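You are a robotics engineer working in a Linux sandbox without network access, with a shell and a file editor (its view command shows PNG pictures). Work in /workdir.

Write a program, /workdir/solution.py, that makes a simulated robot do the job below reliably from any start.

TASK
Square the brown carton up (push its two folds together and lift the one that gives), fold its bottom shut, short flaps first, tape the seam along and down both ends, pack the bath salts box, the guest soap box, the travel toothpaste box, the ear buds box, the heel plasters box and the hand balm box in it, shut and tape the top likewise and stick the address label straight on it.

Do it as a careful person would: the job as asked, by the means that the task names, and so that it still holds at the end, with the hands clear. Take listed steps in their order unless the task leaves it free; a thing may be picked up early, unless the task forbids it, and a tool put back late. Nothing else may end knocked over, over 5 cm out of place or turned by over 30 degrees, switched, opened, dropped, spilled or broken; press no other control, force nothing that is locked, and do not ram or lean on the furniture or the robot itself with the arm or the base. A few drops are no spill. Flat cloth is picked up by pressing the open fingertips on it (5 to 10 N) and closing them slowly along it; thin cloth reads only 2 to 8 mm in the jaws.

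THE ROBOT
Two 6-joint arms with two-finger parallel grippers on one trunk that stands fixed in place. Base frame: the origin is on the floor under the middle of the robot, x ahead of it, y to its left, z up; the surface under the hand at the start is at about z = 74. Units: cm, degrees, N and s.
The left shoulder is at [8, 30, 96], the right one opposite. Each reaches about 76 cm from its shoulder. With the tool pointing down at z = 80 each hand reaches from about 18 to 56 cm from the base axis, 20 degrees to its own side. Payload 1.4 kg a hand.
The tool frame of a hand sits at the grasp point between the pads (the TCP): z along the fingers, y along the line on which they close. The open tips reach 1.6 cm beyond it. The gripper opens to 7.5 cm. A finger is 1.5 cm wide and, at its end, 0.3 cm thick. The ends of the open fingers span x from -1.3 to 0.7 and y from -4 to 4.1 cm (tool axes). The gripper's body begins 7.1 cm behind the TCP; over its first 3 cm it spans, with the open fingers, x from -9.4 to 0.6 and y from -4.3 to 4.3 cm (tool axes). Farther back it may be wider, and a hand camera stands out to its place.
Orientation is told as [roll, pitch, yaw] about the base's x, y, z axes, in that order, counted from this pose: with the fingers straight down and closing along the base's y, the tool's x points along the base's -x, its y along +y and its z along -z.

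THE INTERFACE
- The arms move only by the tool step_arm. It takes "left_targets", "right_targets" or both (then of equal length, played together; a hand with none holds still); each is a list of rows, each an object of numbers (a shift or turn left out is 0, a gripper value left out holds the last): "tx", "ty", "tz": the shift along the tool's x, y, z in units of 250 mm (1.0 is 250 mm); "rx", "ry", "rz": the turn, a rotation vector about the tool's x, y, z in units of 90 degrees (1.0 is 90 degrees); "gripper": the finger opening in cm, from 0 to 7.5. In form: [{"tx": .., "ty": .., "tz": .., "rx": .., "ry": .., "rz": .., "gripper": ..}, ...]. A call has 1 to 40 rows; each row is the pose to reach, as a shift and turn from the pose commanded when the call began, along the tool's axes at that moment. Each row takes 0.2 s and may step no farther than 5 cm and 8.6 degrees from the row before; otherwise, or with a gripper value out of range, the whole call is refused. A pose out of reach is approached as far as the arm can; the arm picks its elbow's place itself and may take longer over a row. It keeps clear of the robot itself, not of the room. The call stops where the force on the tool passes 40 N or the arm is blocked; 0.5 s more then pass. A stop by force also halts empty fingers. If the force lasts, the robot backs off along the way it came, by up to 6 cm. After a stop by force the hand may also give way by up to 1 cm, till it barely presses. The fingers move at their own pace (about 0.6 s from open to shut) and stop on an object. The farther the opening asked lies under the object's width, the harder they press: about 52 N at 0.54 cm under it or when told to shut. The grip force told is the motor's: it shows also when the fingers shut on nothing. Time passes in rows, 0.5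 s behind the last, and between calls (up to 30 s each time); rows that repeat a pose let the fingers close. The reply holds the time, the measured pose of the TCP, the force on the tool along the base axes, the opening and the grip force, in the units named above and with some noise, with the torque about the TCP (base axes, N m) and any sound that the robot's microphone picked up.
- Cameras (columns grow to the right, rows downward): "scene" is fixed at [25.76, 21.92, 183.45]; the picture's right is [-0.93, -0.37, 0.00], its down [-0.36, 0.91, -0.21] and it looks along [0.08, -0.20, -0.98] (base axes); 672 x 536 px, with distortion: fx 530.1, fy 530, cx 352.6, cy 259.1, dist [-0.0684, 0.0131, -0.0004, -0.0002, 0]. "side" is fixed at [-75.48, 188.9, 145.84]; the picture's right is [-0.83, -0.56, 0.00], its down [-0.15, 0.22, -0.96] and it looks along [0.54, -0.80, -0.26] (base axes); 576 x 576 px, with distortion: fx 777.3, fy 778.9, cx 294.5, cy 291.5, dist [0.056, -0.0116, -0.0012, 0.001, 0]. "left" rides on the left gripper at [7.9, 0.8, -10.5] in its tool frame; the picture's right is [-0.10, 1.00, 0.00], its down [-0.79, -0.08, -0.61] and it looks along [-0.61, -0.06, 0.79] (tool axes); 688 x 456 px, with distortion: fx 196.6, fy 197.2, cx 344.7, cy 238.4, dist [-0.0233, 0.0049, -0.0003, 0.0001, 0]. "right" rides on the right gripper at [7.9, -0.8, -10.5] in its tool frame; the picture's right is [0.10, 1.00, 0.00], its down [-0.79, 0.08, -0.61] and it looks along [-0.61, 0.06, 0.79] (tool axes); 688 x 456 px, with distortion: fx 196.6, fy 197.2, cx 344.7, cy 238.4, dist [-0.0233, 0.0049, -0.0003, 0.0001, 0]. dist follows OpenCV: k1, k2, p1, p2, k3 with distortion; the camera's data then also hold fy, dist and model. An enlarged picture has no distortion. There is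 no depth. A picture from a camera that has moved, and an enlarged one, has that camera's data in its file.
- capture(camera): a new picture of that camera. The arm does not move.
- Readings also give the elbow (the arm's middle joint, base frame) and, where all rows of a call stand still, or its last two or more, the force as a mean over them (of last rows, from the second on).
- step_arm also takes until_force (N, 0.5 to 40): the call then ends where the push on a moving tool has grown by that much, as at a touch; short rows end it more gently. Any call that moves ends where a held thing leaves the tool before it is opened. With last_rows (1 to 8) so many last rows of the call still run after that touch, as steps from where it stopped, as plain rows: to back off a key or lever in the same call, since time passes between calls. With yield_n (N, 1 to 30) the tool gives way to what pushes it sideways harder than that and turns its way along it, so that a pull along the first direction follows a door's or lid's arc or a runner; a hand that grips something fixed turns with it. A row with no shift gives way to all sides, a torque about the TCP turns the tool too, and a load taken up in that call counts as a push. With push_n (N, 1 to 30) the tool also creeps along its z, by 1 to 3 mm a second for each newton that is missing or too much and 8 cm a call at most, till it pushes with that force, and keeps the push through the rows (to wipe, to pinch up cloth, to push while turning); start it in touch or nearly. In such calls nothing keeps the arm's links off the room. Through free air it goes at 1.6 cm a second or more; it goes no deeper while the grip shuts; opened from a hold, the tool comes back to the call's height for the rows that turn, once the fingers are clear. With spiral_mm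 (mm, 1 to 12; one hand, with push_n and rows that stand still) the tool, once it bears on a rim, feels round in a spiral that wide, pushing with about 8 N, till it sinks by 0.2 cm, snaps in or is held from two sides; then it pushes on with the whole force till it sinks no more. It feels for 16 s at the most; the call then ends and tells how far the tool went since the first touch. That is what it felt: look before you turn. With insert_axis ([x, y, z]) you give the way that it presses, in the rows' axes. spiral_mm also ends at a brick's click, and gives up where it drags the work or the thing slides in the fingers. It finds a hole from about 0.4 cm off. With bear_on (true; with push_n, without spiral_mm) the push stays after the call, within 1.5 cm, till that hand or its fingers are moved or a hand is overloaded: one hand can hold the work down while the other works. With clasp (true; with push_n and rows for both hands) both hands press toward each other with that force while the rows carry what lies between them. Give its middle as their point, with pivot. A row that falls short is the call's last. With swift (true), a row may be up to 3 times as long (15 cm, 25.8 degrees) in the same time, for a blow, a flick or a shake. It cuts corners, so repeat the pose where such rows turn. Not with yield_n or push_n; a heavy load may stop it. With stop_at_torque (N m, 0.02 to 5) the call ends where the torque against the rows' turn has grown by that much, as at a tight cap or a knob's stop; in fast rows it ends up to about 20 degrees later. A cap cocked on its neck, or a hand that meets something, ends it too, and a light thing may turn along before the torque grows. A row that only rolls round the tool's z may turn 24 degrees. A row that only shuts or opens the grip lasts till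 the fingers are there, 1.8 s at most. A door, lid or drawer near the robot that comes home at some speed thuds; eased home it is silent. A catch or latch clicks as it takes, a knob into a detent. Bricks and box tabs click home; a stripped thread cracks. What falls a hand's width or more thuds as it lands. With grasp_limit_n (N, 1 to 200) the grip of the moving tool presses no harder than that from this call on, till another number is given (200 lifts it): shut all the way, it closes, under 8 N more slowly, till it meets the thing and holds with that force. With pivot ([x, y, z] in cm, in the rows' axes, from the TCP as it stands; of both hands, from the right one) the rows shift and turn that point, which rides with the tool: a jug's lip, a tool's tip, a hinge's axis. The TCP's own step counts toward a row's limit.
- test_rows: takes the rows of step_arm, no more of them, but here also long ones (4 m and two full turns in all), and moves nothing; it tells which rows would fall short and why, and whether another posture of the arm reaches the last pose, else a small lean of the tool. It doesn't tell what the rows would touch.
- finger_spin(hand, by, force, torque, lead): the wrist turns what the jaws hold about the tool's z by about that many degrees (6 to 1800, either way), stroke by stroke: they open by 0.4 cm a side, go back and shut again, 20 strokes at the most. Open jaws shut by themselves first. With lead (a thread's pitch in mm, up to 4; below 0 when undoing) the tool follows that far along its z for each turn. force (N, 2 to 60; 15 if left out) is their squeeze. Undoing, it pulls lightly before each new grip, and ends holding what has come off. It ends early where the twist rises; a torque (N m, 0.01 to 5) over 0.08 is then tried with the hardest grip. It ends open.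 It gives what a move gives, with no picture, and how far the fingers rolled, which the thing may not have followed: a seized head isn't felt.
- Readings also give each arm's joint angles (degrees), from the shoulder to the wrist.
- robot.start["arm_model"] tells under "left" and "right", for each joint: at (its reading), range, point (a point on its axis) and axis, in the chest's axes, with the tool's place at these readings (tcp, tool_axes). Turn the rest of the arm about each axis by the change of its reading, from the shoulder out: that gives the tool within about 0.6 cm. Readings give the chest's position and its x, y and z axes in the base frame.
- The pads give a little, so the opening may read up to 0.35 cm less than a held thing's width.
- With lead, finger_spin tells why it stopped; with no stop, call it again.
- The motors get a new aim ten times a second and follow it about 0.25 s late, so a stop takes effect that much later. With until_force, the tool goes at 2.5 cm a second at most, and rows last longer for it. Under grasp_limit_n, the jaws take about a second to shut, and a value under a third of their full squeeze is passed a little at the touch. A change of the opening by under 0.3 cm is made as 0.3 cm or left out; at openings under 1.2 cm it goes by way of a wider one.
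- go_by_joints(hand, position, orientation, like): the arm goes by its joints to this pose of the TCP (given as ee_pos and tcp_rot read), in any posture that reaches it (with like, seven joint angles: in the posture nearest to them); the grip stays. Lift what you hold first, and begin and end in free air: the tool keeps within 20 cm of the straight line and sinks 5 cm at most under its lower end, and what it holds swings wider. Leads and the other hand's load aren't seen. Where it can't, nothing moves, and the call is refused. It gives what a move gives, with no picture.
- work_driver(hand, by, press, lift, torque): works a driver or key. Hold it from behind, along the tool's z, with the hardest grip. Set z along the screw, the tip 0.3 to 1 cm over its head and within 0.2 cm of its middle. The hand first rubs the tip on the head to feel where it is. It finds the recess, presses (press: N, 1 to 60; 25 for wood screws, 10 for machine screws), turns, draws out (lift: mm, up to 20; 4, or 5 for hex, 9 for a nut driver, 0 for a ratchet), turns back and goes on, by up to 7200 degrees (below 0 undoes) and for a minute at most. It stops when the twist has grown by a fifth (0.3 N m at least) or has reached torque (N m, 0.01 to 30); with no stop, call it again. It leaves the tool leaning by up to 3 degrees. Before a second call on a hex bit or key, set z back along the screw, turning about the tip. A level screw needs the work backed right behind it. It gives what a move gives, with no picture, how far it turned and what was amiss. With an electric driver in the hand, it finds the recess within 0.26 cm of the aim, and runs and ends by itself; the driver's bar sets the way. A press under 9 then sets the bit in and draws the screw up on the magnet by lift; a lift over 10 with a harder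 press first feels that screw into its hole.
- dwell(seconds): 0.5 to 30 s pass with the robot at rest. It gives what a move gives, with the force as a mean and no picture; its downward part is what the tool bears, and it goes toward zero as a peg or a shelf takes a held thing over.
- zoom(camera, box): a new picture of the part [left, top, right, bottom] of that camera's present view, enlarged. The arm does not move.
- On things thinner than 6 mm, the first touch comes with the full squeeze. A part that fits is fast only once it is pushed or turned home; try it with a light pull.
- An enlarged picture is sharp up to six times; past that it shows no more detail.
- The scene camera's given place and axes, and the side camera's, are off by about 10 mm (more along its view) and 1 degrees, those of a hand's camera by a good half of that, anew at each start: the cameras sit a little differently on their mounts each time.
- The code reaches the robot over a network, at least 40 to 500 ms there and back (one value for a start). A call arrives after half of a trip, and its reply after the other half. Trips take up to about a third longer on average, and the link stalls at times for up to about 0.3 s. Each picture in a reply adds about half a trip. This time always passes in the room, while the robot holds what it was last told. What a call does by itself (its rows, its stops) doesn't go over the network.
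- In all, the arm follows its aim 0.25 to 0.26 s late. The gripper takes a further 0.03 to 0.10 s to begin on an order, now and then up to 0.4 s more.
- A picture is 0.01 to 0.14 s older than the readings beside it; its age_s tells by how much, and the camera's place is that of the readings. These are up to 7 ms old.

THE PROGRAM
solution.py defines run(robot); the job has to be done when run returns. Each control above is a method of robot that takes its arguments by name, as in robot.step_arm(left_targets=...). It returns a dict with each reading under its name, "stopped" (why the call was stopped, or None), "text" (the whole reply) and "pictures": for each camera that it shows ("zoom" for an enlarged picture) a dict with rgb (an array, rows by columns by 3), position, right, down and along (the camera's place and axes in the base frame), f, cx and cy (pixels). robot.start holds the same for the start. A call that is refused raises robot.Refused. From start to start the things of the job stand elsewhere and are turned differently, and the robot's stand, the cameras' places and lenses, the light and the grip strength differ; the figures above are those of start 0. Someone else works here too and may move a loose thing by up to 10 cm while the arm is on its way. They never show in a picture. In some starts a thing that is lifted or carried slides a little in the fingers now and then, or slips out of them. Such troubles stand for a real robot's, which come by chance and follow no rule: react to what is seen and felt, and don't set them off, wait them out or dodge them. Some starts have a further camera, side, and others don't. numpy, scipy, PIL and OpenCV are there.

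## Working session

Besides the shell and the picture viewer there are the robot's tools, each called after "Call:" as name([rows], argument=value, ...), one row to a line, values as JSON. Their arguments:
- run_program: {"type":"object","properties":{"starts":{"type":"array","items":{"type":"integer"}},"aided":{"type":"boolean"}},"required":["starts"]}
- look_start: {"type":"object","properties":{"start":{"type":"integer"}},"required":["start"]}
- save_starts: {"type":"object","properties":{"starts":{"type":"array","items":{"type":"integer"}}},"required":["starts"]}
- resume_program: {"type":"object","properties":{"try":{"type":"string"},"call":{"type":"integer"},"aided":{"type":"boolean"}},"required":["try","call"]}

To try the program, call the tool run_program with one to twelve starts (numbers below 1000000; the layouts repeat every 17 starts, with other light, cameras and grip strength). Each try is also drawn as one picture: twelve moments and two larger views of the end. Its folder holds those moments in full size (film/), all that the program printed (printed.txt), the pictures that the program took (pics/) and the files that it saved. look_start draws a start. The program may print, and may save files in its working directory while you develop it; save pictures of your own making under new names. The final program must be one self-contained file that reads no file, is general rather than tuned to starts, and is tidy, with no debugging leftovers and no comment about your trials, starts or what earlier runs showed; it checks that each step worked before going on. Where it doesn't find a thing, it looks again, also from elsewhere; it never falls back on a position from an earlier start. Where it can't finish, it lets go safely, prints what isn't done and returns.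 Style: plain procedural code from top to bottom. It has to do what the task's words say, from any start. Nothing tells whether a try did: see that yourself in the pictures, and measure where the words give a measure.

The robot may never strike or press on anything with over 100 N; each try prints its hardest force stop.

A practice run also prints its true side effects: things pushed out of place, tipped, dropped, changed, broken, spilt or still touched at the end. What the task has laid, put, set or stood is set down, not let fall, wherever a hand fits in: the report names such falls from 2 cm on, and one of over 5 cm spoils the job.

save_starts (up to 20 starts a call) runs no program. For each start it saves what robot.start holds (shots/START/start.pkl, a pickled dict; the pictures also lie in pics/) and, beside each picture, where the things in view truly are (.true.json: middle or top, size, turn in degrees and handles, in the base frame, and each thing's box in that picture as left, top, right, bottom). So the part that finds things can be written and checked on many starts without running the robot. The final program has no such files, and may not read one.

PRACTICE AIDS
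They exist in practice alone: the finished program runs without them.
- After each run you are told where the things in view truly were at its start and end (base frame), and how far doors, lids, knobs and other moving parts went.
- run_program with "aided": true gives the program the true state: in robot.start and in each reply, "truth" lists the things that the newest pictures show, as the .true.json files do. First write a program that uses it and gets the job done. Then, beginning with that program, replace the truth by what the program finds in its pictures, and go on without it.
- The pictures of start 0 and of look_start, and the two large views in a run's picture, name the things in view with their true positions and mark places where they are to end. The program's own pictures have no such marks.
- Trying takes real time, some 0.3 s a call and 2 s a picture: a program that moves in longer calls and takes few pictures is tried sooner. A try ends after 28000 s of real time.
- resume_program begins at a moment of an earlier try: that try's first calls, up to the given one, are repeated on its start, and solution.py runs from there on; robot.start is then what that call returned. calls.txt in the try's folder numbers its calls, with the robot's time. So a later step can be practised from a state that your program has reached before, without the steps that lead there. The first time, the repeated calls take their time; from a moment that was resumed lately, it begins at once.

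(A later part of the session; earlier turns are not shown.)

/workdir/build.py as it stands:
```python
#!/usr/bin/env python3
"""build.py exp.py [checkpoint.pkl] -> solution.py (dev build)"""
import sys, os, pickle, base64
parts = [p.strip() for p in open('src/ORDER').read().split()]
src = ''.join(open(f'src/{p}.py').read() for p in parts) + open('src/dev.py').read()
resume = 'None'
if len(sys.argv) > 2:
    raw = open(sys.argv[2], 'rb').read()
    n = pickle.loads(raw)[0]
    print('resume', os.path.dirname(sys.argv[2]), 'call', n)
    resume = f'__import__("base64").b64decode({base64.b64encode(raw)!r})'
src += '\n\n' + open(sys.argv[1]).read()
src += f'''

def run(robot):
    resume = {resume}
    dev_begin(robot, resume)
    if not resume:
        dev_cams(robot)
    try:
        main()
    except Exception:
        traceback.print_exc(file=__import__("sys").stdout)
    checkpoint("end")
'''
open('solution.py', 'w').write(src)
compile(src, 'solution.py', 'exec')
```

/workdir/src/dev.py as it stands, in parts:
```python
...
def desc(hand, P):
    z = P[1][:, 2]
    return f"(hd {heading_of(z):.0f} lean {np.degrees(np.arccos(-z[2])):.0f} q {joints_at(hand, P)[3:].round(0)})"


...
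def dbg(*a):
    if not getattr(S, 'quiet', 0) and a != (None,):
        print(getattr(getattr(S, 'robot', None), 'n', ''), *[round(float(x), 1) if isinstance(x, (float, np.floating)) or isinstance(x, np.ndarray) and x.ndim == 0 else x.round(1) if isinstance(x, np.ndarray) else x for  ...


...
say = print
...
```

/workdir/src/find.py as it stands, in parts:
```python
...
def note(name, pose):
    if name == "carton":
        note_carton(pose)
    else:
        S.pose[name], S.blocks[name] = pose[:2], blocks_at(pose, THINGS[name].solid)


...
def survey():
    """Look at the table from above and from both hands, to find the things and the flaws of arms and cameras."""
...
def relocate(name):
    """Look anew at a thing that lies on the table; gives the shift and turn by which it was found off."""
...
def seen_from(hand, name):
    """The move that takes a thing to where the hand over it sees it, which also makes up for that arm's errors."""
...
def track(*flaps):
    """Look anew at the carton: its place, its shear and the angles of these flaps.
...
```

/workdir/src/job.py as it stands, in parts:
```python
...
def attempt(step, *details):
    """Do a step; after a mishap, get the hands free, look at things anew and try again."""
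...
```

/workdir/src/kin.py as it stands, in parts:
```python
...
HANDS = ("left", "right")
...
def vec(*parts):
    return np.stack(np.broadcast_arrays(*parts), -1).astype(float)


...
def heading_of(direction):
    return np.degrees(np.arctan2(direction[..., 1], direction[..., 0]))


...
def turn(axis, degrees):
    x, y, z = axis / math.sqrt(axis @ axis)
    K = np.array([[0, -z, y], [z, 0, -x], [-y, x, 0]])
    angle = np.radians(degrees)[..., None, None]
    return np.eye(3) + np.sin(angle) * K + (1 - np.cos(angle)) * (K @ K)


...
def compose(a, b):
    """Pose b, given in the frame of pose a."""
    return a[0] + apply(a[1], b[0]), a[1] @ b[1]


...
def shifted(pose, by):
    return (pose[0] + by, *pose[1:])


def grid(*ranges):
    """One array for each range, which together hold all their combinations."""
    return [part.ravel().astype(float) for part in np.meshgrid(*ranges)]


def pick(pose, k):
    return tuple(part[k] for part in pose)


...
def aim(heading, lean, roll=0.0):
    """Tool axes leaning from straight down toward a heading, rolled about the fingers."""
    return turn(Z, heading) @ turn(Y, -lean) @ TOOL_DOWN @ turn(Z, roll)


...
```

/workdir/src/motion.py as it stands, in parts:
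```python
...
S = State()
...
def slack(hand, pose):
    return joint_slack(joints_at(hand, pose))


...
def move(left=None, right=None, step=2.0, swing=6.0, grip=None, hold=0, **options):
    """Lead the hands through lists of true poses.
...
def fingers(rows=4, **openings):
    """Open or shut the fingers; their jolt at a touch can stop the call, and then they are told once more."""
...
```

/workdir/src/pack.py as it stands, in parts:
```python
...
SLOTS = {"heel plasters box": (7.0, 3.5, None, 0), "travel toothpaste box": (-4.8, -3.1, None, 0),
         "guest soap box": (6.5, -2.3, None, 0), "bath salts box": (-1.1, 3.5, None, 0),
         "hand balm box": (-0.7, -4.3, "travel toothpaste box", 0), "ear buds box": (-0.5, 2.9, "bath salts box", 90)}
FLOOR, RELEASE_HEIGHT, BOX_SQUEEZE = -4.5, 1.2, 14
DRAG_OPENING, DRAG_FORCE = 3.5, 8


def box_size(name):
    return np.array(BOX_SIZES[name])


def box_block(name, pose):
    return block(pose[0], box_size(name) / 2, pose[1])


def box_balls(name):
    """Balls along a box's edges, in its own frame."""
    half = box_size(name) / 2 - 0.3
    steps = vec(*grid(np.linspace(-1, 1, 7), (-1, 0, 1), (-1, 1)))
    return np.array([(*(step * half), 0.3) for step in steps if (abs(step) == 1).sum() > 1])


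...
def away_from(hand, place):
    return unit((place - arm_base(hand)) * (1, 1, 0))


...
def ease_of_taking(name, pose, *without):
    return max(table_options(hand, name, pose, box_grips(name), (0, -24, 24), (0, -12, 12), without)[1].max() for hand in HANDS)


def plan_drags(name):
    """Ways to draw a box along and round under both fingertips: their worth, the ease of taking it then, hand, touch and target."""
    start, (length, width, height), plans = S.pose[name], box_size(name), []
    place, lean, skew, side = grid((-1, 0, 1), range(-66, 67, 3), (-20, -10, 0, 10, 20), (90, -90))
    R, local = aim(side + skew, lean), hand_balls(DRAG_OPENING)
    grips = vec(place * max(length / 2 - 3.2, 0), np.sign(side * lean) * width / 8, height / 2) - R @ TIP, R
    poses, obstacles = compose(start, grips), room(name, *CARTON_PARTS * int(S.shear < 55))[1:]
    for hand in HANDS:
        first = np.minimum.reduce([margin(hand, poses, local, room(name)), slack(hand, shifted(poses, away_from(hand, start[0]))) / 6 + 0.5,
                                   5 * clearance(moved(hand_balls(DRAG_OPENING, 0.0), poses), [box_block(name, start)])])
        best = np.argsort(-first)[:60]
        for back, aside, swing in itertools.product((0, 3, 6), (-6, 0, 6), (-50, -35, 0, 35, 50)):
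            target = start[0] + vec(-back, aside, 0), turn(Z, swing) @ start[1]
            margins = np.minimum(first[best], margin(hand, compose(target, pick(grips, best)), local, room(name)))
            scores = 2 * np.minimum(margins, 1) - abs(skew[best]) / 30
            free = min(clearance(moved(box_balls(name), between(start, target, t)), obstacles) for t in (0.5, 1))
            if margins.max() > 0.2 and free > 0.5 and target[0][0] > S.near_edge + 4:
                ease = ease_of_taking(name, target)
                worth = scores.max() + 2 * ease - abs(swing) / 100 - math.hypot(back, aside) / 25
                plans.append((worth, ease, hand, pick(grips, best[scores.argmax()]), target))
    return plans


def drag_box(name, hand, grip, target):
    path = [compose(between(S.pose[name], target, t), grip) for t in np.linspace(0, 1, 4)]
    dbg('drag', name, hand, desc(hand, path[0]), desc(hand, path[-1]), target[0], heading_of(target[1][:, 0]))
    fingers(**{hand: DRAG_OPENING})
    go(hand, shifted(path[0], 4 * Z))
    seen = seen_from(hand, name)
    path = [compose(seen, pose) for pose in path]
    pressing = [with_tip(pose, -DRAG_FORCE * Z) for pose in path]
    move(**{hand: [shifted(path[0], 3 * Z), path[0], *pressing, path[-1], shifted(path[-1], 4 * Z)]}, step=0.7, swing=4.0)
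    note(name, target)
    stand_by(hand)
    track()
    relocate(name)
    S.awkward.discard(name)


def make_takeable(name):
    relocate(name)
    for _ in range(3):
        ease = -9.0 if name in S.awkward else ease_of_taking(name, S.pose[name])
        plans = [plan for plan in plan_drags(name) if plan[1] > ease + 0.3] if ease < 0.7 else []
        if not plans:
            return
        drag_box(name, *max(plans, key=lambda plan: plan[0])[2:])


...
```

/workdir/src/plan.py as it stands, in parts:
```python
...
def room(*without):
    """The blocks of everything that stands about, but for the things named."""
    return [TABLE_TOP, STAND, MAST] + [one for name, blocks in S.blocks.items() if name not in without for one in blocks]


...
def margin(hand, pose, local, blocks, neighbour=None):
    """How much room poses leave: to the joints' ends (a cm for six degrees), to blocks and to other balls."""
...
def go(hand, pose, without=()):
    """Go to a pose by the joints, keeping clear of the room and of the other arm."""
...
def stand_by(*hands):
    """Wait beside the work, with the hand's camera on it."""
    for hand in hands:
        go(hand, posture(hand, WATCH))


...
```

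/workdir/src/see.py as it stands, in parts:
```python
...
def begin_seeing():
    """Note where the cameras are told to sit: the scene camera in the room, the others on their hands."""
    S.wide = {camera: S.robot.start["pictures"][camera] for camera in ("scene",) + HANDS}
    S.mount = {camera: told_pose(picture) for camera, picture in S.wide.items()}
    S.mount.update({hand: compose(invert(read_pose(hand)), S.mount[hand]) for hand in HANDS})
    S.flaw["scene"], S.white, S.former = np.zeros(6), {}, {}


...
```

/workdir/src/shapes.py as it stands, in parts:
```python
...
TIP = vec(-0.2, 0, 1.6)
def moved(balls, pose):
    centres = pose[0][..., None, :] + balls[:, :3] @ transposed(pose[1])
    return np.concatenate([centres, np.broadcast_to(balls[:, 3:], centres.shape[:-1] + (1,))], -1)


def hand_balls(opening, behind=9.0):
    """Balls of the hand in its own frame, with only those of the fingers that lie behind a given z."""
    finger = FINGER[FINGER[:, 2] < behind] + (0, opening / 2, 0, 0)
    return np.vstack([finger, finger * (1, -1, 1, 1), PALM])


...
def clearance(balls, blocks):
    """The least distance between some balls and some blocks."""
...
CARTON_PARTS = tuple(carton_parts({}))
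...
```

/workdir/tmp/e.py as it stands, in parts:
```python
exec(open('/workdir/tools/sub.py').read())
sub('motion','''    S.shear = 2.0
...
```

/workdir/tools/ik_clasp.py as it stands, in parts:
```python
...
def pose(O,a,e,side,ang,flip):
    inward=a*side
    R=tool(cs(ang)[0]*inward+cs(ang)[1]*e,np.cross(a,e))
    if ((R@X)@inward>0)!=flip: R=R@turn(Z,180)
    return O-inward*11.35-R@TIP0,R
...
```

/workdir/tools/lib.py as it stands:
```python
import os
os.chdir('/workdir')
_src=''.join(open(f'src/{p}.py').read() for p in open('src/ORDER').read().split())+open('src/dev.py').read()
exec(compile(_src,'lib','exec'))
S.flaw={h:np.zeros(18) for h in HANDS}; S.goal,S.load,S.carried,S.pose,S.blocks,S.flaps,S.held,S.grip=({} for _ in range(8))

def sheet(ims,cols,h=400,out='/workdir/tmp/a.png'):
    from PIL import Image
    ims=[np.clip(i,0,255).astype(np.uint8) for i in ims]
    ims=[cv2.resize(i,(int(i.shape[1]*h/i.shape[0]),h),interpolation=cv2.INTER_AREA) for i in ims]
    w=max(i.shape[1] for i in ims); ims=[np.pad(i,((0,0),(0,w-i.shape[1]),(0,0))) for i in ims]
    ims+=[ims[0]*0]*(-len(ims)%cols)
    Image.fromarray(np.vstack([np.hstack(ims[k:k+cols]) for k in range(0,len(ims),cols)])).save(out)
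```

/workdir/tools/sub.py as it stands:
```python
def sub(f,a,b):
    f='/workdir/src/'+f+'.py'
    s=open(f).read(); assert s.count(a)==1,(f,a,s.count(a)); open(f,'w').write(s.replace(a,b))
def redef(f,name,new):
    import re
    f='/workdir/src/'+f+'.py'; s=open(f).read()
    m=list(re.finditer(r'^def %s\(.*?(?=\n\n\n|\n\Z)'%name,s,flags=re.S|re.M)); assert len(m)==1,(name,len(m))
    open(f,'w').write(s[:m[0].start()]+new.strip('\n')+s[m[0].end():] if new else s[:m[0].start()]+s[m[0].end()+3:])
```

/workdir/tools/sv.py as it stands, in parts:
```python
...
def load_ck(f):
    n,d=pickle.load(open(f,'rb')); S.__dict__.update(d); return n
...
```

```bash
cd /workdir && export OMP_NUM_THREADS=1 OPENBLAS_NUM_THREADS=1 && python3 - <<'EOF'
exec(open('/workdir/tools/sub.py').read())
redef('pack','plan_drags','''def plan_pulls(name):
    """Ways to swing a box round by hooking the fingers over a side near one end: their worth, the ease of taking it
    then, the hand, its poses and the box's last pose."""
    start, (length, width, height), plans = S.pose[name], box_size(name), []
    lever, obstacles = length / 2 - 1.7, room(name, *CARTON_PARTS * int(S.shear < 55))[1:]
    lean, skew, roll = grid(range(0, 61, 6), range(-30, 31, 15), range(0, 360, 30))
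    for hand, end, side in itertools.product(HANDS, (1, -1), (1, -1)):
        R = aim(90 * side + skew, lean, roll)
        hooks = vec(end * lever, side * (width / 2 + 0.5), height / 2) - R[:, :, 2] / R[:, 2:, 2] - R @ TIP, R
        poses = compose(start, hooks)
        first = np.minimum.reduce([margin(hand, poses, hand_balls(0), room(name)),
                                   slack(hand, shifted(poses, away_from(hand, start[0]))) / 6 + 0.5,
                                   1 + 5 * clearance(moved(hand_balls(0, -2.0), poses), [box_block(name, start)])])
        for swing in (25, 40, 55) if first.max() > 0.2 else ():
            pivot, turns = -end * (length ** 2 + width ** 2) / 14 / lever * X, turn(Z, -end * side * np.linspace(0, swing, 4))
            boxes = compose(start, (pivot - turns @ pivot, turns))
            target = pick(boxes, -1)
            margins = np.minimum(first, margin(hand, compose(target, hooks), hand_balls(0), room(name)))
            scores = 2 * np.minimum(margins, 1.2) - abs(skew) / 60 - lean / 100
            if margins.max() > 0.2 and clearance(moved(box_balls(name), target), obstacles) > 0.5:
                ease = ease_of_taking(name, target)
                plans.append((scores.max() + 2 * ease - swing / 150, ease, hand, compose(boxes, pick(hooks, scores.argmax())), target))
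    return plans
''')
redef('pack','drag_box','''def pull_round(name, hand, poses, target):
    dbg('pull', name, hand, desc(hand, pick(poses, 0)), desc(hand, pick(poses, -1)), target[0], heading_of(target[1][:, 0]))
    fingers(**{hand: 0})
    go(hand, shifted(pick(poses, 0), 4 * Z))
    path = list(zip(*compose(seen_from(hand, name), poses)))
    move(**{hand: [shifted(path[0], 3 * Z), *path, shifted(path[-1], 4 * Z)]}, step=0.7, swing=4.0)
    note(name, target)
    stand_by(hand)
    track()
    relocate(name)
    S.awkward.discard(name)
''')
sub('pack','''for plan in plan_drags(name) if plan[1] > ease + 0.3] if ease < 0.7''','''for plan in plan_pulls(name) if plan[1] > ease + 0.3] if ease < 0.6''')
sub('pack','''        drag_box(name, *max(''','''        pull_round(name, *max(''')
sub('pack','''DRAG_OPENING, DRAG_FORCE = 3.5, 8
''','')
EOF
cat > tmp/q5.py <<'EOF'
exec(open('/workdir/tools/sv.py').read())
for d in ['113_start39','110_start19','113_start29','113_start48']:
    load_ck(f'runs/{d}/ck_02.pkl'); S.robot=None
    for name in SLOTS:
        e=ease_of_taking(name,S.pose[name])
        if e<0.6:
            t=time.time(); P=plan_pulls(name); w,e2,h,g,T=max(P,key=lambda p:p[0])
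            say(d,name,S.pose[name][0],round(heading_of(S.pose[name][1][:,0])),'ease',round(e,2),len(P),round(time.time()-t),'s ->',round(w,1),round(e2,1),h,T[0],round(heading_of(T[1][:,0])),desc(h,pick(g,0)),desc(h,pick(g,-1)),slack(h,g),slack(h,shifted(g,4*Z)))
EOF
python3 tmp/q5.py; cat > exp/dr.py <<'EOF'
def main():
    begin_seeing(); S.step=0; survey(); stand_by(*HANDS)
    for name in SLOTS:
        if ease_of_taking(name,S.pose[name])<0.6:
            attempt(make_takeable,name); t=S.robot.truth[name]; say(name,t['centre'],t['yaw'],round(ease_of_taking(name,S.pose[name]),2))
            attempt(move_aside,name)
EOF
python3 build.py exp/dr.py
```

```text
113_start39 travel toothpaste box [70.24  3.64 75.4 ] 87 ease -1.92 2 0 s -> 3.6 1.0 left [69.15  3.46 75.4 ] 112 (hd -3 lean 54 q [  5. -11. -69.]) (hd 22 lean 54 q [ 13. -34. -92.]) [19.97 26.1  28.27 26.16] [20.71 26.62 28.58 26.18]
110_start19 travel toothpaste box [67.43 -0.12 75.4 ] 84 ease -0.05 9 0 s -> 4.1 1.5 right [65.48  1.17 75.4 ] 29 (hd 24 lean 48 q [11. -5. 29.]) (hd -31 lean 48 q [38. 40. 86.]) [20.44 36.49 36.58 15.74] [18.78 35.31 35.11 12.11]
110_start19 ear buds box [ 67.1 -37.7  75.9] 73 ease 0.49 6 0 s -> 4.8 1.5 right [ 65.24 -37.8   75.9 ] 113 (hd -17 lean 30 q [31.  3. 99.]) (hd 23 lean 30 q [ 40. -18.  59.]) [19.4  27.41 24.9  17.26] [19.38 23.93 21.09 11.99]
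113_start29 ear buds box [66.83  0.21 75.9 ] 106 ease 0.04 8 0 s -> 4.2 1.5 right [65.01 -1.52 75.9 ] 161 (hd 1 lean 54 q [  7.  23. 107.]) (hd 56 lean 54 q [  8. -29.  65.]) [11.24 25.12 35.44 23.89] [11.26 25.14 36.31 24.67]
113_start48 travel toothpaste box [71.53  7.09 75.4 ] 100 ease -0.11 3 0 s -> 4.7 1.5 left [70.51  6.66 75.4 ] 125 (hd 10 lean 54 q [  5. -23. -75.]) (hd 35 lean 54 q [  28.  -45. -103.]) [26.51 27.76 24.93 15.22] [26.94 27.98 24.88 15.23]
113_start48 ear buds box [ 68.83 -10.88  75.9 ] 97 ease 0.13 6 0 s -> 4.7 1.5 right [ 67.02 -10.46  75.9 ] 57 (hd 7 lean 48 q [10.  2. 66.]) (hd -33 lean 48 q [ 23.  35. 104.]) [25.4  34.38 28.73 13.59] [24.41 33.48 28.76 13.63]
```

```bash
cd /workdir && ls runs | tail -5 && cat exp/dr.py && wc -l src/*.py && head -c 600 solution.py
```

```text
114_start19
114_start29
114_start39
114_start48
115_start29
def main():
    begin_seeing(); S.step=0; survey(); stand_by(*HANDS)
    for name in SLOTS:
        if ease_of_taking(name,S.pose[name])<0.6:
            attempt(make_takeable,name); t=S.robot.truth[name]; say(name,t['centre'],t['yaw'],round(ease_of_taking(name,S.pose[name]),2))
            attempt(move_aside,name)
   320 src/dev.py
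   418 src/find.py
   292 src/fold.py
   150 src/job.py
   173 src/kin.py
    75 src/label.py
   220 src/motion.py
   314 src/pack.py
   190 src/plan.py
   327 src/see.py
   159 src/shapes.py
   124 src/square.py
   264 src/tape.py
   177 src/turn.py
  3203 total
import functools
import itertools
import math
import re
from types import SimpleNamespace

import cv2
import numpy as np
from scipy import ndimage
from scipy.optimize import least_squares
from scipy.spatial.transform import Rotation

# ---------------------------------------------------------------- geometry and the arms' kinematics
# A pose is a pair of place and axes. Most functions take one value or a whole array of them.

HANDS = ("left", "right")
SIDE = {"left": 1.0, "right": -1.0}
TABLE = 74.0
X, Y, Z = np.eye(3)
TOOL_DOWN = np.diag([-1.0, 1.0, -1.0])
WRIST_TO_TCP = np.array([4.4, 0.0, 1
```

Call:
run_program(starts=[39,48,29,19], aided=true)

```text
start 39: the program ran to its end; ended at 270 s after 98 calls; force stops 0; side effects: none; picture: runs/116_start39/film.png
truly, at the start (base frame, cm): brown carton middle [50.3, 3.5, 74.2], turned -90.0 degrees; bath salts box middle [52.3, 31.6, 76.0], turned -140.0 degrees; brown carton inside top [45.8, 3.5, 81.8], turned -90.0 degrees; guest soap box middle [43.6, 20.6, 75.5], turned 149.0 degrees; travel toothpaste box middle [70.2, 3.2, 75.4], turned -93.0 degrees; ear buds box middle [60.4, -30.4, 75.9], turned 28.0 degrees; heel plasters box middle [54.5, 46.1, 75.2], turned -149.0 degrees; hand balm box middle [46.7, -31.2, 76.0], turned -75.0 degrees; address label middle [69.8, 25.5, 81.5], turned -74.0 degrees; brown carton left bottom flap middle [41.8, 7.0, 74.8], turned to 0.0 degrees (shut 90.0, open 0.0); brown carton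 front bottom flap middle [41.4, 3.5, 74.2], turned to 0.0 degrees (shut 90.0, open 0.0); brown carton back bottom flap middle [41.3, -11.5, 75.1], turned to 0.0 degrees (shut 90.0, open 0.0); brown carton left wall middle [50.3, 7.0, 74.8], turned to 2.0 degrees (shut 90.0, open 0.0); brown carton right bottom flap middle [41.7, -15.0, 74.4], turned to -0.0 degrees (shut 90.0, open 0.0); brown carton back wall middle [50.2, -11.5, 75.1], turned to 178.0 degrees (shut 90.0, open 0.0); brown carton left top flap middle [58.8, 7.0, 74.8], turned to 0.0 degrees (shut 90.0, open 0.0)
truly, at the end (base frame, cm): brown carton middle [50.3, 3.5, 74.2], turned -90.0 degrees; bath salts box middle [52.3, 31.6, 76.0], turned -140.0 degrees; brown carton inside top [45.8, 3.5, 81.8], turned -90.0 degrees; guest soap box middle [43.6, 20.6, 75.5], turned 149.0 degrees; travel toothpaste box middle [43.5, 51.4, 75.4], turned 29.0 degrees; ear buds box middle [60.4, -30.4, 75.9], turned 28.0 degrees; heel plasters box middle [54.5, 46.1, 75.2], turned -149.0 degrees; hand balm box middle [46.7, -31.2, 76.0], turned -75.0 degrees; address label middle [69.8, 25.5, 81.5], turned -74.0 degrees; red tape gun middle [50.9, -45.2, 76.9], turned 5.0 degrees; brown carton right bottom flap middle [41.7, -15.0, 74.4], turned to -0.0 degrees (shut 90.0, open 0.0); brown carton back bottom flap middle [41.3, -11.5, 75.1], turned to 0.0 degrees (shut 90.0, open 0.0); brown carton right wall middle [50.2, -15.0, 74.4], turned to 2.0 degrees (shut 90.0, open 0.0); brown carton back wall middle [50.2, -11.5, 75.1], turned to 178.0 degrees (shut 90.0, open 0.0); brown carton left bottom flap middle [41.8, 7.0, 74.8], turned to 0.0 degrees (shut 90.0, open 0.0); brown carton right top flap middle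 [58.7, -15.0, 74.4], turned to -0.0 degrees (shut 90.0, open 0.0)
truly, parts that move: brown carton left bottom flap turns from 90 (shut) to 0 (open) degrees: 0 at the start, 0 to 0 on the way, 0 at the end; brown carton front bottom flap turns from 90 (shut) to 0 (open) degrees: 0 at the start, 0 to 0 on the way, 0 at the end; brown carton back bottom flap turns from 90 (shut) to 0 (open) degrees: 0 at the start, 0 to 0 on the way, 0 at the end; brown carton left wall turns from 90 (shut) to 0 (open) degrees: 2 at the start, 2 to 2 on the way, 2 at the end; brown carton right bottom flap turns from 90 (shut) to 0 (open) degrees: -0 at the start, -0 to -0 on the way, -0 at the end; brown carton back wall turns from 90 (shut) to 0 (open) degrees: 178 at the start, 178 to 178 on the way, 178 at the end; brown carton left top flap turns from 90 (shut) to 0 (open) degrees: 0 at the start, 0 to 0 on the way, 0 at the end; brown carton right wall turns from 90 (shut) to 0 (open) degrees: 2 at the start, 2 to 2 on the way, 2 at the end
travel toothpaste box [68.6, 3.1, 75.4] -79.0 0.68

start 48: the program ran to its end; ended at 321 s after 130 calls; force stops 0; side effects: none; picture: runs/116_start48/film.png
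truly, at the start (base frame, cm): brown carton middle [47.3, 5.4, 74.2], turned -97.0 degrees; bath salts box middle [37.7, 39.7, 76.0], turned -99.0 degrees; brown carton inside top [42.8, 5.9, 81.8], turned -97.0 degrees; guest soap box middle [46.0, 24.3, 75.5], turned -84.0 degrees; travel toothpaste box middle [71.0, 6.9, 75.4], turned -80.0 degrees; ear buds box middle [68.3, -11.0, 75.9], turned -83.0 degrees; heel plasters box middle [52.8, 37.1, 75.2], turned -124.0 degrees; hand balm box middle [39.4, -26.5, 76.0], turned -43.0 degrees; address label middle [71.3, 28.5, 81.5], turned -103.0 degrees; brown carton left bottom flap middle [39.3, 9.9, 74.8], turned to 0.0 degrees (shut 90.0, open 0.0); brown carton back bottom flap middle [36.6, -8.4, 75.1], turned to 0.0 degrees (shut 90.0, open 0.0); brown carton front bottom flap middle [38.4, 6.5, 74.2], turned to 0.0 degrees (shut 90.0, open 0.0); brown carton right bottom flap middle [36.6, -11.9, 74.4], turned to -0.0 degrees (shut 90.0, open 0.0); brown carton left wall middle [47.7, 8.9, 74.8], turned to 2.0 degrees (shut 90.0, open 0.0); brown carton back wall middle [45.5, -9.5, 75.1], turned to 178.0 degrees (shut 90.0, open 0.0); brown carton left top flap middle [56.1, 7.9, 74.8], turned to 0.0 degrees (shut 90.0, open 0.0)
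truly, at the end (base frame, cm): brown carton middle [47.3, 5.4, 74.2], turned -97.0 degrees; bath salts box middle [37.7, 39.7, 76.0], turned -99.0 degrees; brown carton inside top [42.8, 5.9, 81.8], turned -97.0 degrees; guest soap box middle [46.0, 24.3, 75.5], turned -84.0 degrees; travel toothpaste box middle [47.1, 55.3, 75.4], turned 31.0 degrees; ear buds box middle [67.1, -35.7, 75.9], turned 176.0 degrees; heel plasters box middle [52.8, 37.1, 75.2], turned -124.0 degrees; hand balm box middle [39.4, -26.5, 76.0], turned -43.0 degrees; address label middle [71.3, 28.5, 81.5], turned -103.0 degrees; red tape gun middle [51.5, -46.5, 76.9], turned -2.0 degrees; brown carton right bottom flap middle [36.6, -11.9, 74.4], turned to -0.0 degrees (shut 90.0, open 0.0); brown carton right wall middle [45.0, -13.0, 74.4], turned to 2.0 degrees (shut 90.0, open 0.0); brown carton left bottom flap middle [39.3, 9.9, 74.8], turned to 0.0 degrees (shut 90.0, open 0.0); brown carton back bottom flap middle [36.6, -8.4, 75.1], turned to 0.0 degrees (shut 90.0, open 0.0); brown carton back wall middle [45.5, -9.5, 75.1], turned to 178.0 degrees (shut 90.0, open 0.0); brown carton right top flap middle [53.5, -14.0, 74.4], turned to -0.0 degrees (shut 90.0, open 0.0)
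truly, parts that move: brown carton left bottom flap turns from 90 (shut) to 0 (open) degrees: 0 at the start, 0 to 0 on the way, 0 at the end; brown carton back bottom flap turns from 90 (shut) to 0 (open) degrees: 0 at the start, 0 to 0 on the way, 0 at the end; brown carton front bottom flap turns from 90 (shut) to 0 (open) degrees: 0 at the start, 0 to 0 on the way, 0 at the end; brown carton right bottom flap turns from 90 (shut) to 0 (open) degrees: -0 at the start, -0 to -0 on the way, -0 at the end; brown carton left wall turns from 90 (shut) to 0 (open) degrees: 2 at the start, 2 to 2 on the way, 2 at the end; brown carton back wall turns from 90 (shut) to 0 (open) degrees: 178 at the start, 178 to 178 on the way, 178 at the end; brown carton left top flap turns from 90 (shut) to 0 (open) degrees: 0 at the start, 0 to 0 on the way, 0 at the end; brown carton back top flap turns from 90 (shut) to 0 (open) degrees: 0 at the start, 0 to 0 on the way, 0 at the end
travel toothpaste box [70.1, 6.7, 75.4] -71.0 0.72
ear buds box [65.9, -10.9, 75.9] -107.0 1.5

start 29: the program ran to its end; ended at 300 s after 104 calls; force stops 0; side effects: none; picture: runs/116_start29/film.png
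truly, at the start (base frame, cm): brown carton middle [49.0, 7.5, 74.2], turned -90.0 degrees; bath salts box middle [36.9, 27.2, 76.0], turned 73.0 degrees; brown carton inside top [44.5, 7.5, 81.8], turned -90.0 degrees; guest soap box middle [41.4, 49.0, 75.5], turned 18.0 degrees; travel toothpaste box middle [69.6, 23.5, 75.4], turned -2.0 degrees; ear buds box middle [66.8, -0.1, 75.9], turned -74.0 degrees; heel plasters box middle [47.0, 23.4, 75.2], turned -113.0 degrees; hand balm box middle [69.6, -22.5, 76.0], turned 86.0 degrees; address label middle [61.5, 37.5, 81.5], turned -90.0 degrees; brown carton back bottom flap middle [40.1, -7.5, 75.1], turned to 0.0 degrees (shut 90.0, open 0.0); brown carton right bottom flap middle [40.5, -11.0, 74.4], turned to -0.0 degrees (shut 90.0, open 0.0); brown carton front bottom flap middle [40.1, 7.5, 74.2], turned to 0.0 degrees (shut 90.0, open 0.0); brown carton left bottom flap middle [40.5, 11.0, 74.8], turned to 0.0 degrees (shut 90.0, open 0.0); brown carton back wall middle [49.0, -7.5, 75.1], turned to 178.0 degrees (shut 90.0, open 0.0); brown carton left wall middle [49.0, 11.0, 74.8], turned to 2.0 degrees (shut 90.0, open 0.0); brown carton back top flap middle [57.9, -7.5, 75.1], turned to 0.0 degrees (shut 90.0, open 0.0)
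truly, at the end (base frame, cm): brown carton middle [48.2, 7.3, 74.2], turned -91.0 degrees; bath salts box middle [36.9, 27.2, 76.0], turned 73.0 degrees; brown carton inside top [43.8, 7.4, 81.8], turned -91.0 degrees; guest soap box middle [41.4, 49.0, 75.5], turned 18.0 degrees; travel toothpaste box middle [69.6, 23.5, 75.4], turned -2.0 degrees; ear buds box middle [48.5, 39.7, 75.9], turned 12.0 degrees; heel plasters box middle [47.0, 23.4, 75.2], turned -113.0 degrees; hand balm box middle [69.6, -22.5, 76.0], turned 86.0 degrees; address label middle [61.5, 37.5, 81.5], turned -90.0 degrees; red tape gun middle [52.4, -37.3, 76.9], turned 5.0 degrees; brown carton left bottom flap middle [39.8, 11.0, 74.8], turned to 0.0 degrees (shut 90.0, open 0.0); brown carton right bottom flap middle [39.4, -11.0, 74.4], turned to -0.0 degrees (shut 90.0, open 0.0); label feeder middle [64.1, 37.5, 77.7], turned -90.0 degrees; brown carton left wall middle [48.3, 10.8, 74.8], turned to 2.0 degrees (shut 90.0, open 0.0); brown carton right wall middle [47.9, -11.2, 74.4], turned to 2.0 degrees (shut 90.0, open 0.0); brown carton back bottom flap middle [39.1, -7.5, 75.1], turned to 0.0 degrees (shut 90.0, open 0.0)
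truly, parts that move: brown carton back bottom flap turns from 90 (shut) to 0 (open) degrees: 0 at the start, 0 to 0 on the way, 0 at the end; brown carton right bottom flap turns from 90 (shut) to 0 (open) degrees: -0 at the start, -0 to -0 on the way, -0 at the end; brown carton front bottom flap turns from 90 (shut) to 0 (open) degrees: 0 at the start, 0 to 0 on the way, 0 at the end; brown carton left bottom flap turns from 90 (shut) to 0 (open) degrees: 0 at the start, 0 to 0 on the way, 0 at the end; brown carton back wall turns from 90 (shut) to 0 (open) degrees: 178 at the start, 178 to 178 on the way, 178 at the end; brown carton left wall turns from 90 (shut) to 0 (open) degrees: 2 at the start, 2 to 2 on the way, 2 at the end; brown carton back top flap turns from 90 (shut) to 0 (open) degrees: 0 at the start, 0 to 0 on the way, 0 at the end; brown carton left top flap turns from 90 (shut) to 0 (open) degrees: 0 at the start, 0 to 0 on the way, 0 at the end
ear buds box [65.3, -1.0, 75.9] -54.0 0.82

start 19: the program ran to its end; ended at 364 s after 133 calls; force stops 0; side effects: none; picture: runs/116_start19/film.png
truly, at the start (base frame, cm): bath salts box middle [39.9, 29.5, 76.0], turned -13.0 degrees; brown carton inside top [44.8, -9.1, 81.8], turned -91.0 degrees; guest soap box middle [36.9, 13.5, 75.5], turned 115.0 degrees; travel toothpaste box middle [67.2, 0.0, 75.4], turned -96.0 degrees; ear buds box middle [66.8, -37.4, 75.9], turned 73.0 degrees; heel plasters box middle [55.6, 15.0, 75.2], turned -94.0 degrees; hand balm box middle [42.9, -38.8, 76.0], turned 71.0 degrees; address label middle [64.7, 18.4, 81.5], turned -80.0 degrees; brown carton back bottom flap middle [40.1, -24.0, 75.1], turned to 0.0 degrees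 (shut 90.0, open 0.0); brown carton front bottom flap middle [40.3, -9.1, 74.2], turned to 0.0 degrees (shut 90.0, open 0.0); brown carton left bottom flap middle [40.8, -5.6, 74.8], turned to 0.0 degrees (shut 90.0, open 0.0); brown carton right bottom flap middle [40.5, -27.6, 74.4], turned to -0.0 degrees (shut 90.0, open 0.0); brown carton back wall middle [49.0, -24.2, 75.1], turned to 178.0 degrees (shut 90.0, open 0.0); brown carton left wall middle [49.3, -5.7, 74.8], turned to 2.0 degrees (shut 90.0, open 0.0); brown carton right wall middle [49.0, -27.7, 74.4], turned to 2.0 degrees (shut 90.0, open 0.0); brown carton back top flap middle [57.9, -24.3, 75.1], turned to 0.0 degrees (shut 90.0, open 0.0)
truly, at the end (base frame, cm): brown carton middle [46.9, -8.9, 74.2], turned -82.0 degrees; bath salts box middle [39.9, 29.5, 76.0], turned -13.0 degrees; brown carton inside top [42.5, -9.5, 81.8], turned -82.0 degrees; guest soap box middle [36.9, 13.5, 75.5], turned 115.0 degrees; travel toothpaste box middle [35.5, -43.7, 75.4], turned 155.0 degrees; ear buds box middle [67.4, -43.6, 75.9], turned -13.0 degrees; heel plasters box middle [55.6, 15.0, 75.2], turned -94.0 degrees; hand balm box middle [42.9, -38.9, 76.0], turned 71.0 degrees; address label middle [64.7, 18.4, 81.5], turned -80.0 degrees; brown carton right bottom flap middle [40.9, -28.3, 74.4], turned to -0.0 degrees (shut 90.0, open 0.0); brown carton back bottom flap middle [40.1, -24.9, 75.1], turned to 0.0 degrees (shut 90.0, open 0.0); brown carton right wall middle [49.3, -27.2, 74.4], turned to 2.0 degrees (shut 90.0, open 0.0); brown carton back wall middle [48.9, -23.7, 75.1], turned to 178.0 degrees (shut 90.0, open 0.0); brown carton right top flap middle [57.8, -26.1, 74.4],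 turned to -0.0 degrees (shut 90.0, open 0.0); red tape gun middle [49.7, -55.7, 76.9], turned -19.0 degrees; brown carton back top flap middle [57.7, -22.6, 75.1], turned to 0.0 degrees (shut 90.0, open 0.0)
truly, parts that move: brown carton back bottom flap turns from 90 (shut) to 0 (open) degrees: 0 at the start, 0 to 0 on the way, 0 at the end; brown carton front bottom flap turns from 90 (shut) to 0 (open) degrees: 0 at the start, 0 to 0 on the way, 0 at the end; brown carton left bottom flap turns from 90 (shut) to 0 (open) degrees: 0 at the start, 0 to 0 on the way, 0 at the end; brown carton right bottom flap turns from 90 (shut) to 0 (open) degrees: -0 at the start, -0 to -0 on the way, -0 at the end; brown carton back wall turns from 90 (shut) to 0 (open) degrees: 178 at the start, 178 to 178 on the way, 178 at the end; brown carton left wall turns from 90 (shut) to 0 (open) degrees: 2 at the start, 2 to 2 on the way, 2 at the end; brown carton right wall turns from 90 (shut) to 0 (open) degrees: 2 at the start, 2 to 2 on the way, 2 at the end; brown carton back top flap turns from 90 (shut) to 0 (open) degrees: 0 at the start, 0 to 0 on the way, 0 at the end
travel toothpaste box [64.6, 1.5, 75.4] -120.0 0.97
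ear buds box [65.4, -37.2, 75.9] 61.0 1.02
```

```bash
cd /workdir && grep -E "pull|SEEN|seen from|TROUBLE|gap" runs/116_start*/log.txt | cut -c1-200 | head -60
```

```text
runs/116_start19/log.txt:69 SEEN trave 0.0,-0.1,0 moved 0.2
runs/116_start19/log.txt:69 pull travel toothpaste box right (hd 24 lean 48 q [11. -5. 29.]) (hd -31 lean 48 q [37. 40. 86.]) [65.3  1.1 75.4] 29.4
runs/116_start19/log.txt:72 seen from right 82.8 [0.3 0.2 0. ] 0.1
runs/116_start19/log.txt:83 SEEN trave 0.1,-0.1,-0 moved 0.6
runs/116_start19/log.txt:86 SEEN trave 0.1,-0.1,-0 moved 0.1
runs/116_start19/log.txt:91 seen from right 81.2 [0.2 0.2 0. ] 0.0
runs/116_start19/log.txt:93 gap 3.3 3.4 [-0.1 -0.2  0.2]
runs/116_start19/log.txt:102 SEEN trave 0.0,-0.2,-0 moved 0.5
runs/116_start19/log.txt:104 SEEN ear b 0.1,-0.2,-0 moved 0.2
runs/116_start19/log.txt:104 pull ear buds box right (hd -17 lean 30 q [  25.    5. -107.]) (hd -42 lean 30 q [ 37.  18. -81.]) [ 65.9 -37.   75.9] 47.8
runs/116_start19/log.txt:108 seen from right 69.7 [-0.   0.5 -0.6] 2.0
runs/116_start19/log.txt:116 SEEN ear b 0.1,-0.2,-1 moved 0.5
runs/116_start19/log.txt:118 SEEN ear b 0.1,-0.2,-0 moved 0.0
runs/116_start19/log.txt:123 seen from right 79.6 [ 0.2  0.4 -0.1] 0.3
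runs/116_start19/log.txt:125 gap 5.1 4.8 [-0.1 -0.   0.3]
runs/116_start19/log.txt:133 SEEN ear b 0.0,-0.2,0 moved 0.6
runs/116_start29/log.txt:69 SEEN ear b -0.2,0.2,0 moved 0.2
runs/116_start29/log.txt:69 pull ear buds box right (hd 1 lean 54 q [  5.  23. 107.]) (hd 56 lean 54 q [  8. -30.  64.]) [64.8 -1.7 75.9] 161.3
runs/116_start29/log.txt:72 seen from right 83.1 [ 0.3 -0.3 -0.2] 0.1
runs/116_start29/log.txt:83 SEEN ear b -0.0,0.2,0 moved 1.0
runs/116_start29/log.txt:86 SEEN ear b -0.0,0.1,0 moved 0.1
runs/116_start29/log.txt:91 seen from left 64.9 [ 1.7 -0.  -0.7] 12.8
runs/116_start29/log.txt:94 SEEN ear b 0.1,0.1,-0 moved 0.1
runs/116_start29/log.txt:96 gap 4.8 4.8 [-0.3  0.1 -0.2]
runs/116_start29/log.txt:104 SEEN ear b -0.2,0.2,1 moved 0.3
runs/116_start39/log.txt:69 SEEN trave -0.2,0.3,0 moved 0.3
runs/116_start39/log.txt:69 pull travel toothpaste box left (hd -3 lean 54 q [  5. -11. -69.]) (hd 22 lean 54 q [ 12. -34. -92.]) [68.9  3.3 75.4] 112.1
runs/116_start39/log.txt:72 seen from left 78.0 [ 0.2  0.2 -0.2] 0.1
runs/116_start39/log.txt:80 SEEN trave -0.0,0.4,1 moved 0.4
runs/116_start39/log.txt:83 SEEN trave -0.0,0.4,0 moved 0.0
runs/116_start39/log.txt:88 seen from left 67.2 [ 0.2 -0.3 -0.2] 1.9
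runs/116_start39/log.txt:90 gap 3.3 3.4 [-0.1  0.1 -0.1]
runs/116_start39/log.txt:98 SEEN trave -0.1,0.6,0 moved 0.6
runs/116_start48/log.txt:69 SEEN trave -0.2,-0.1,0 moved 0.4
runs/116_start48/log.txt:69 pull travel toothpaste box left (hd 10 lean 54 q [  4. -23. -75.]) (hd 35 lean 54 q [  26.  -45. -103.]) [69.8  6.4 75.4] 125.2
runs/116_start48/log.txt:72 seen from left 78.0 [ 0.4  0.4 -0.3] 0.1
runs/116_start48/log.txt:80 SEEN trave -0.0,-0.0,1 moved 0.4
runs/116_start48/log.txt:83 SEEN trave -0.0,-0.0,0 moved 0.0
runs/116_start48/log.txt:88 seen from left 64.1 [ 1.1 -0.3 -0.4] 6.9
runs/116_start48/log.txt:90 gap 3.3 3.4 [-0.4  0.2 -0.6]
runs/116_start48/log.txt:98 SEEN trave 0.0,0.0,1 moved 1.1
runs/116_start48/log.txt:101 SEEN ear b 0.0,-0.1,1 moved 0.1
runs/116_start48/log.txt:101 pull ear buds box right (hd 8 lean 42 q [19.  3. 67.]) (hd -32 lean 42 q [ 27.  32. 107.]) [ 66.5 -10.7  75.9] 57.7
runs/116_start48/log.txt:104 seen from right 83.6 [ 0.1 -0.2 -0.2] 0.3
runs/116_start48/log.txt:112 SEEN ear b 0.1,-0.2,-0 moved 0.6
runs/116_start48/log.txt:115 SEEN ear b 0.1,-0.2,-0 moved 0.0
runs/116_start48/log.txt:120 seen from right 82.0 [ 0.2  0.2 -0.1] 0.6
runs/116_start48/log.txt:122 gap 4.8 4.8 [ 0.1 -0.   0.4]
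runs/116_start48/log.txt:130 SEEN ear b 0.0,-0.1,1 moved 0.9
```

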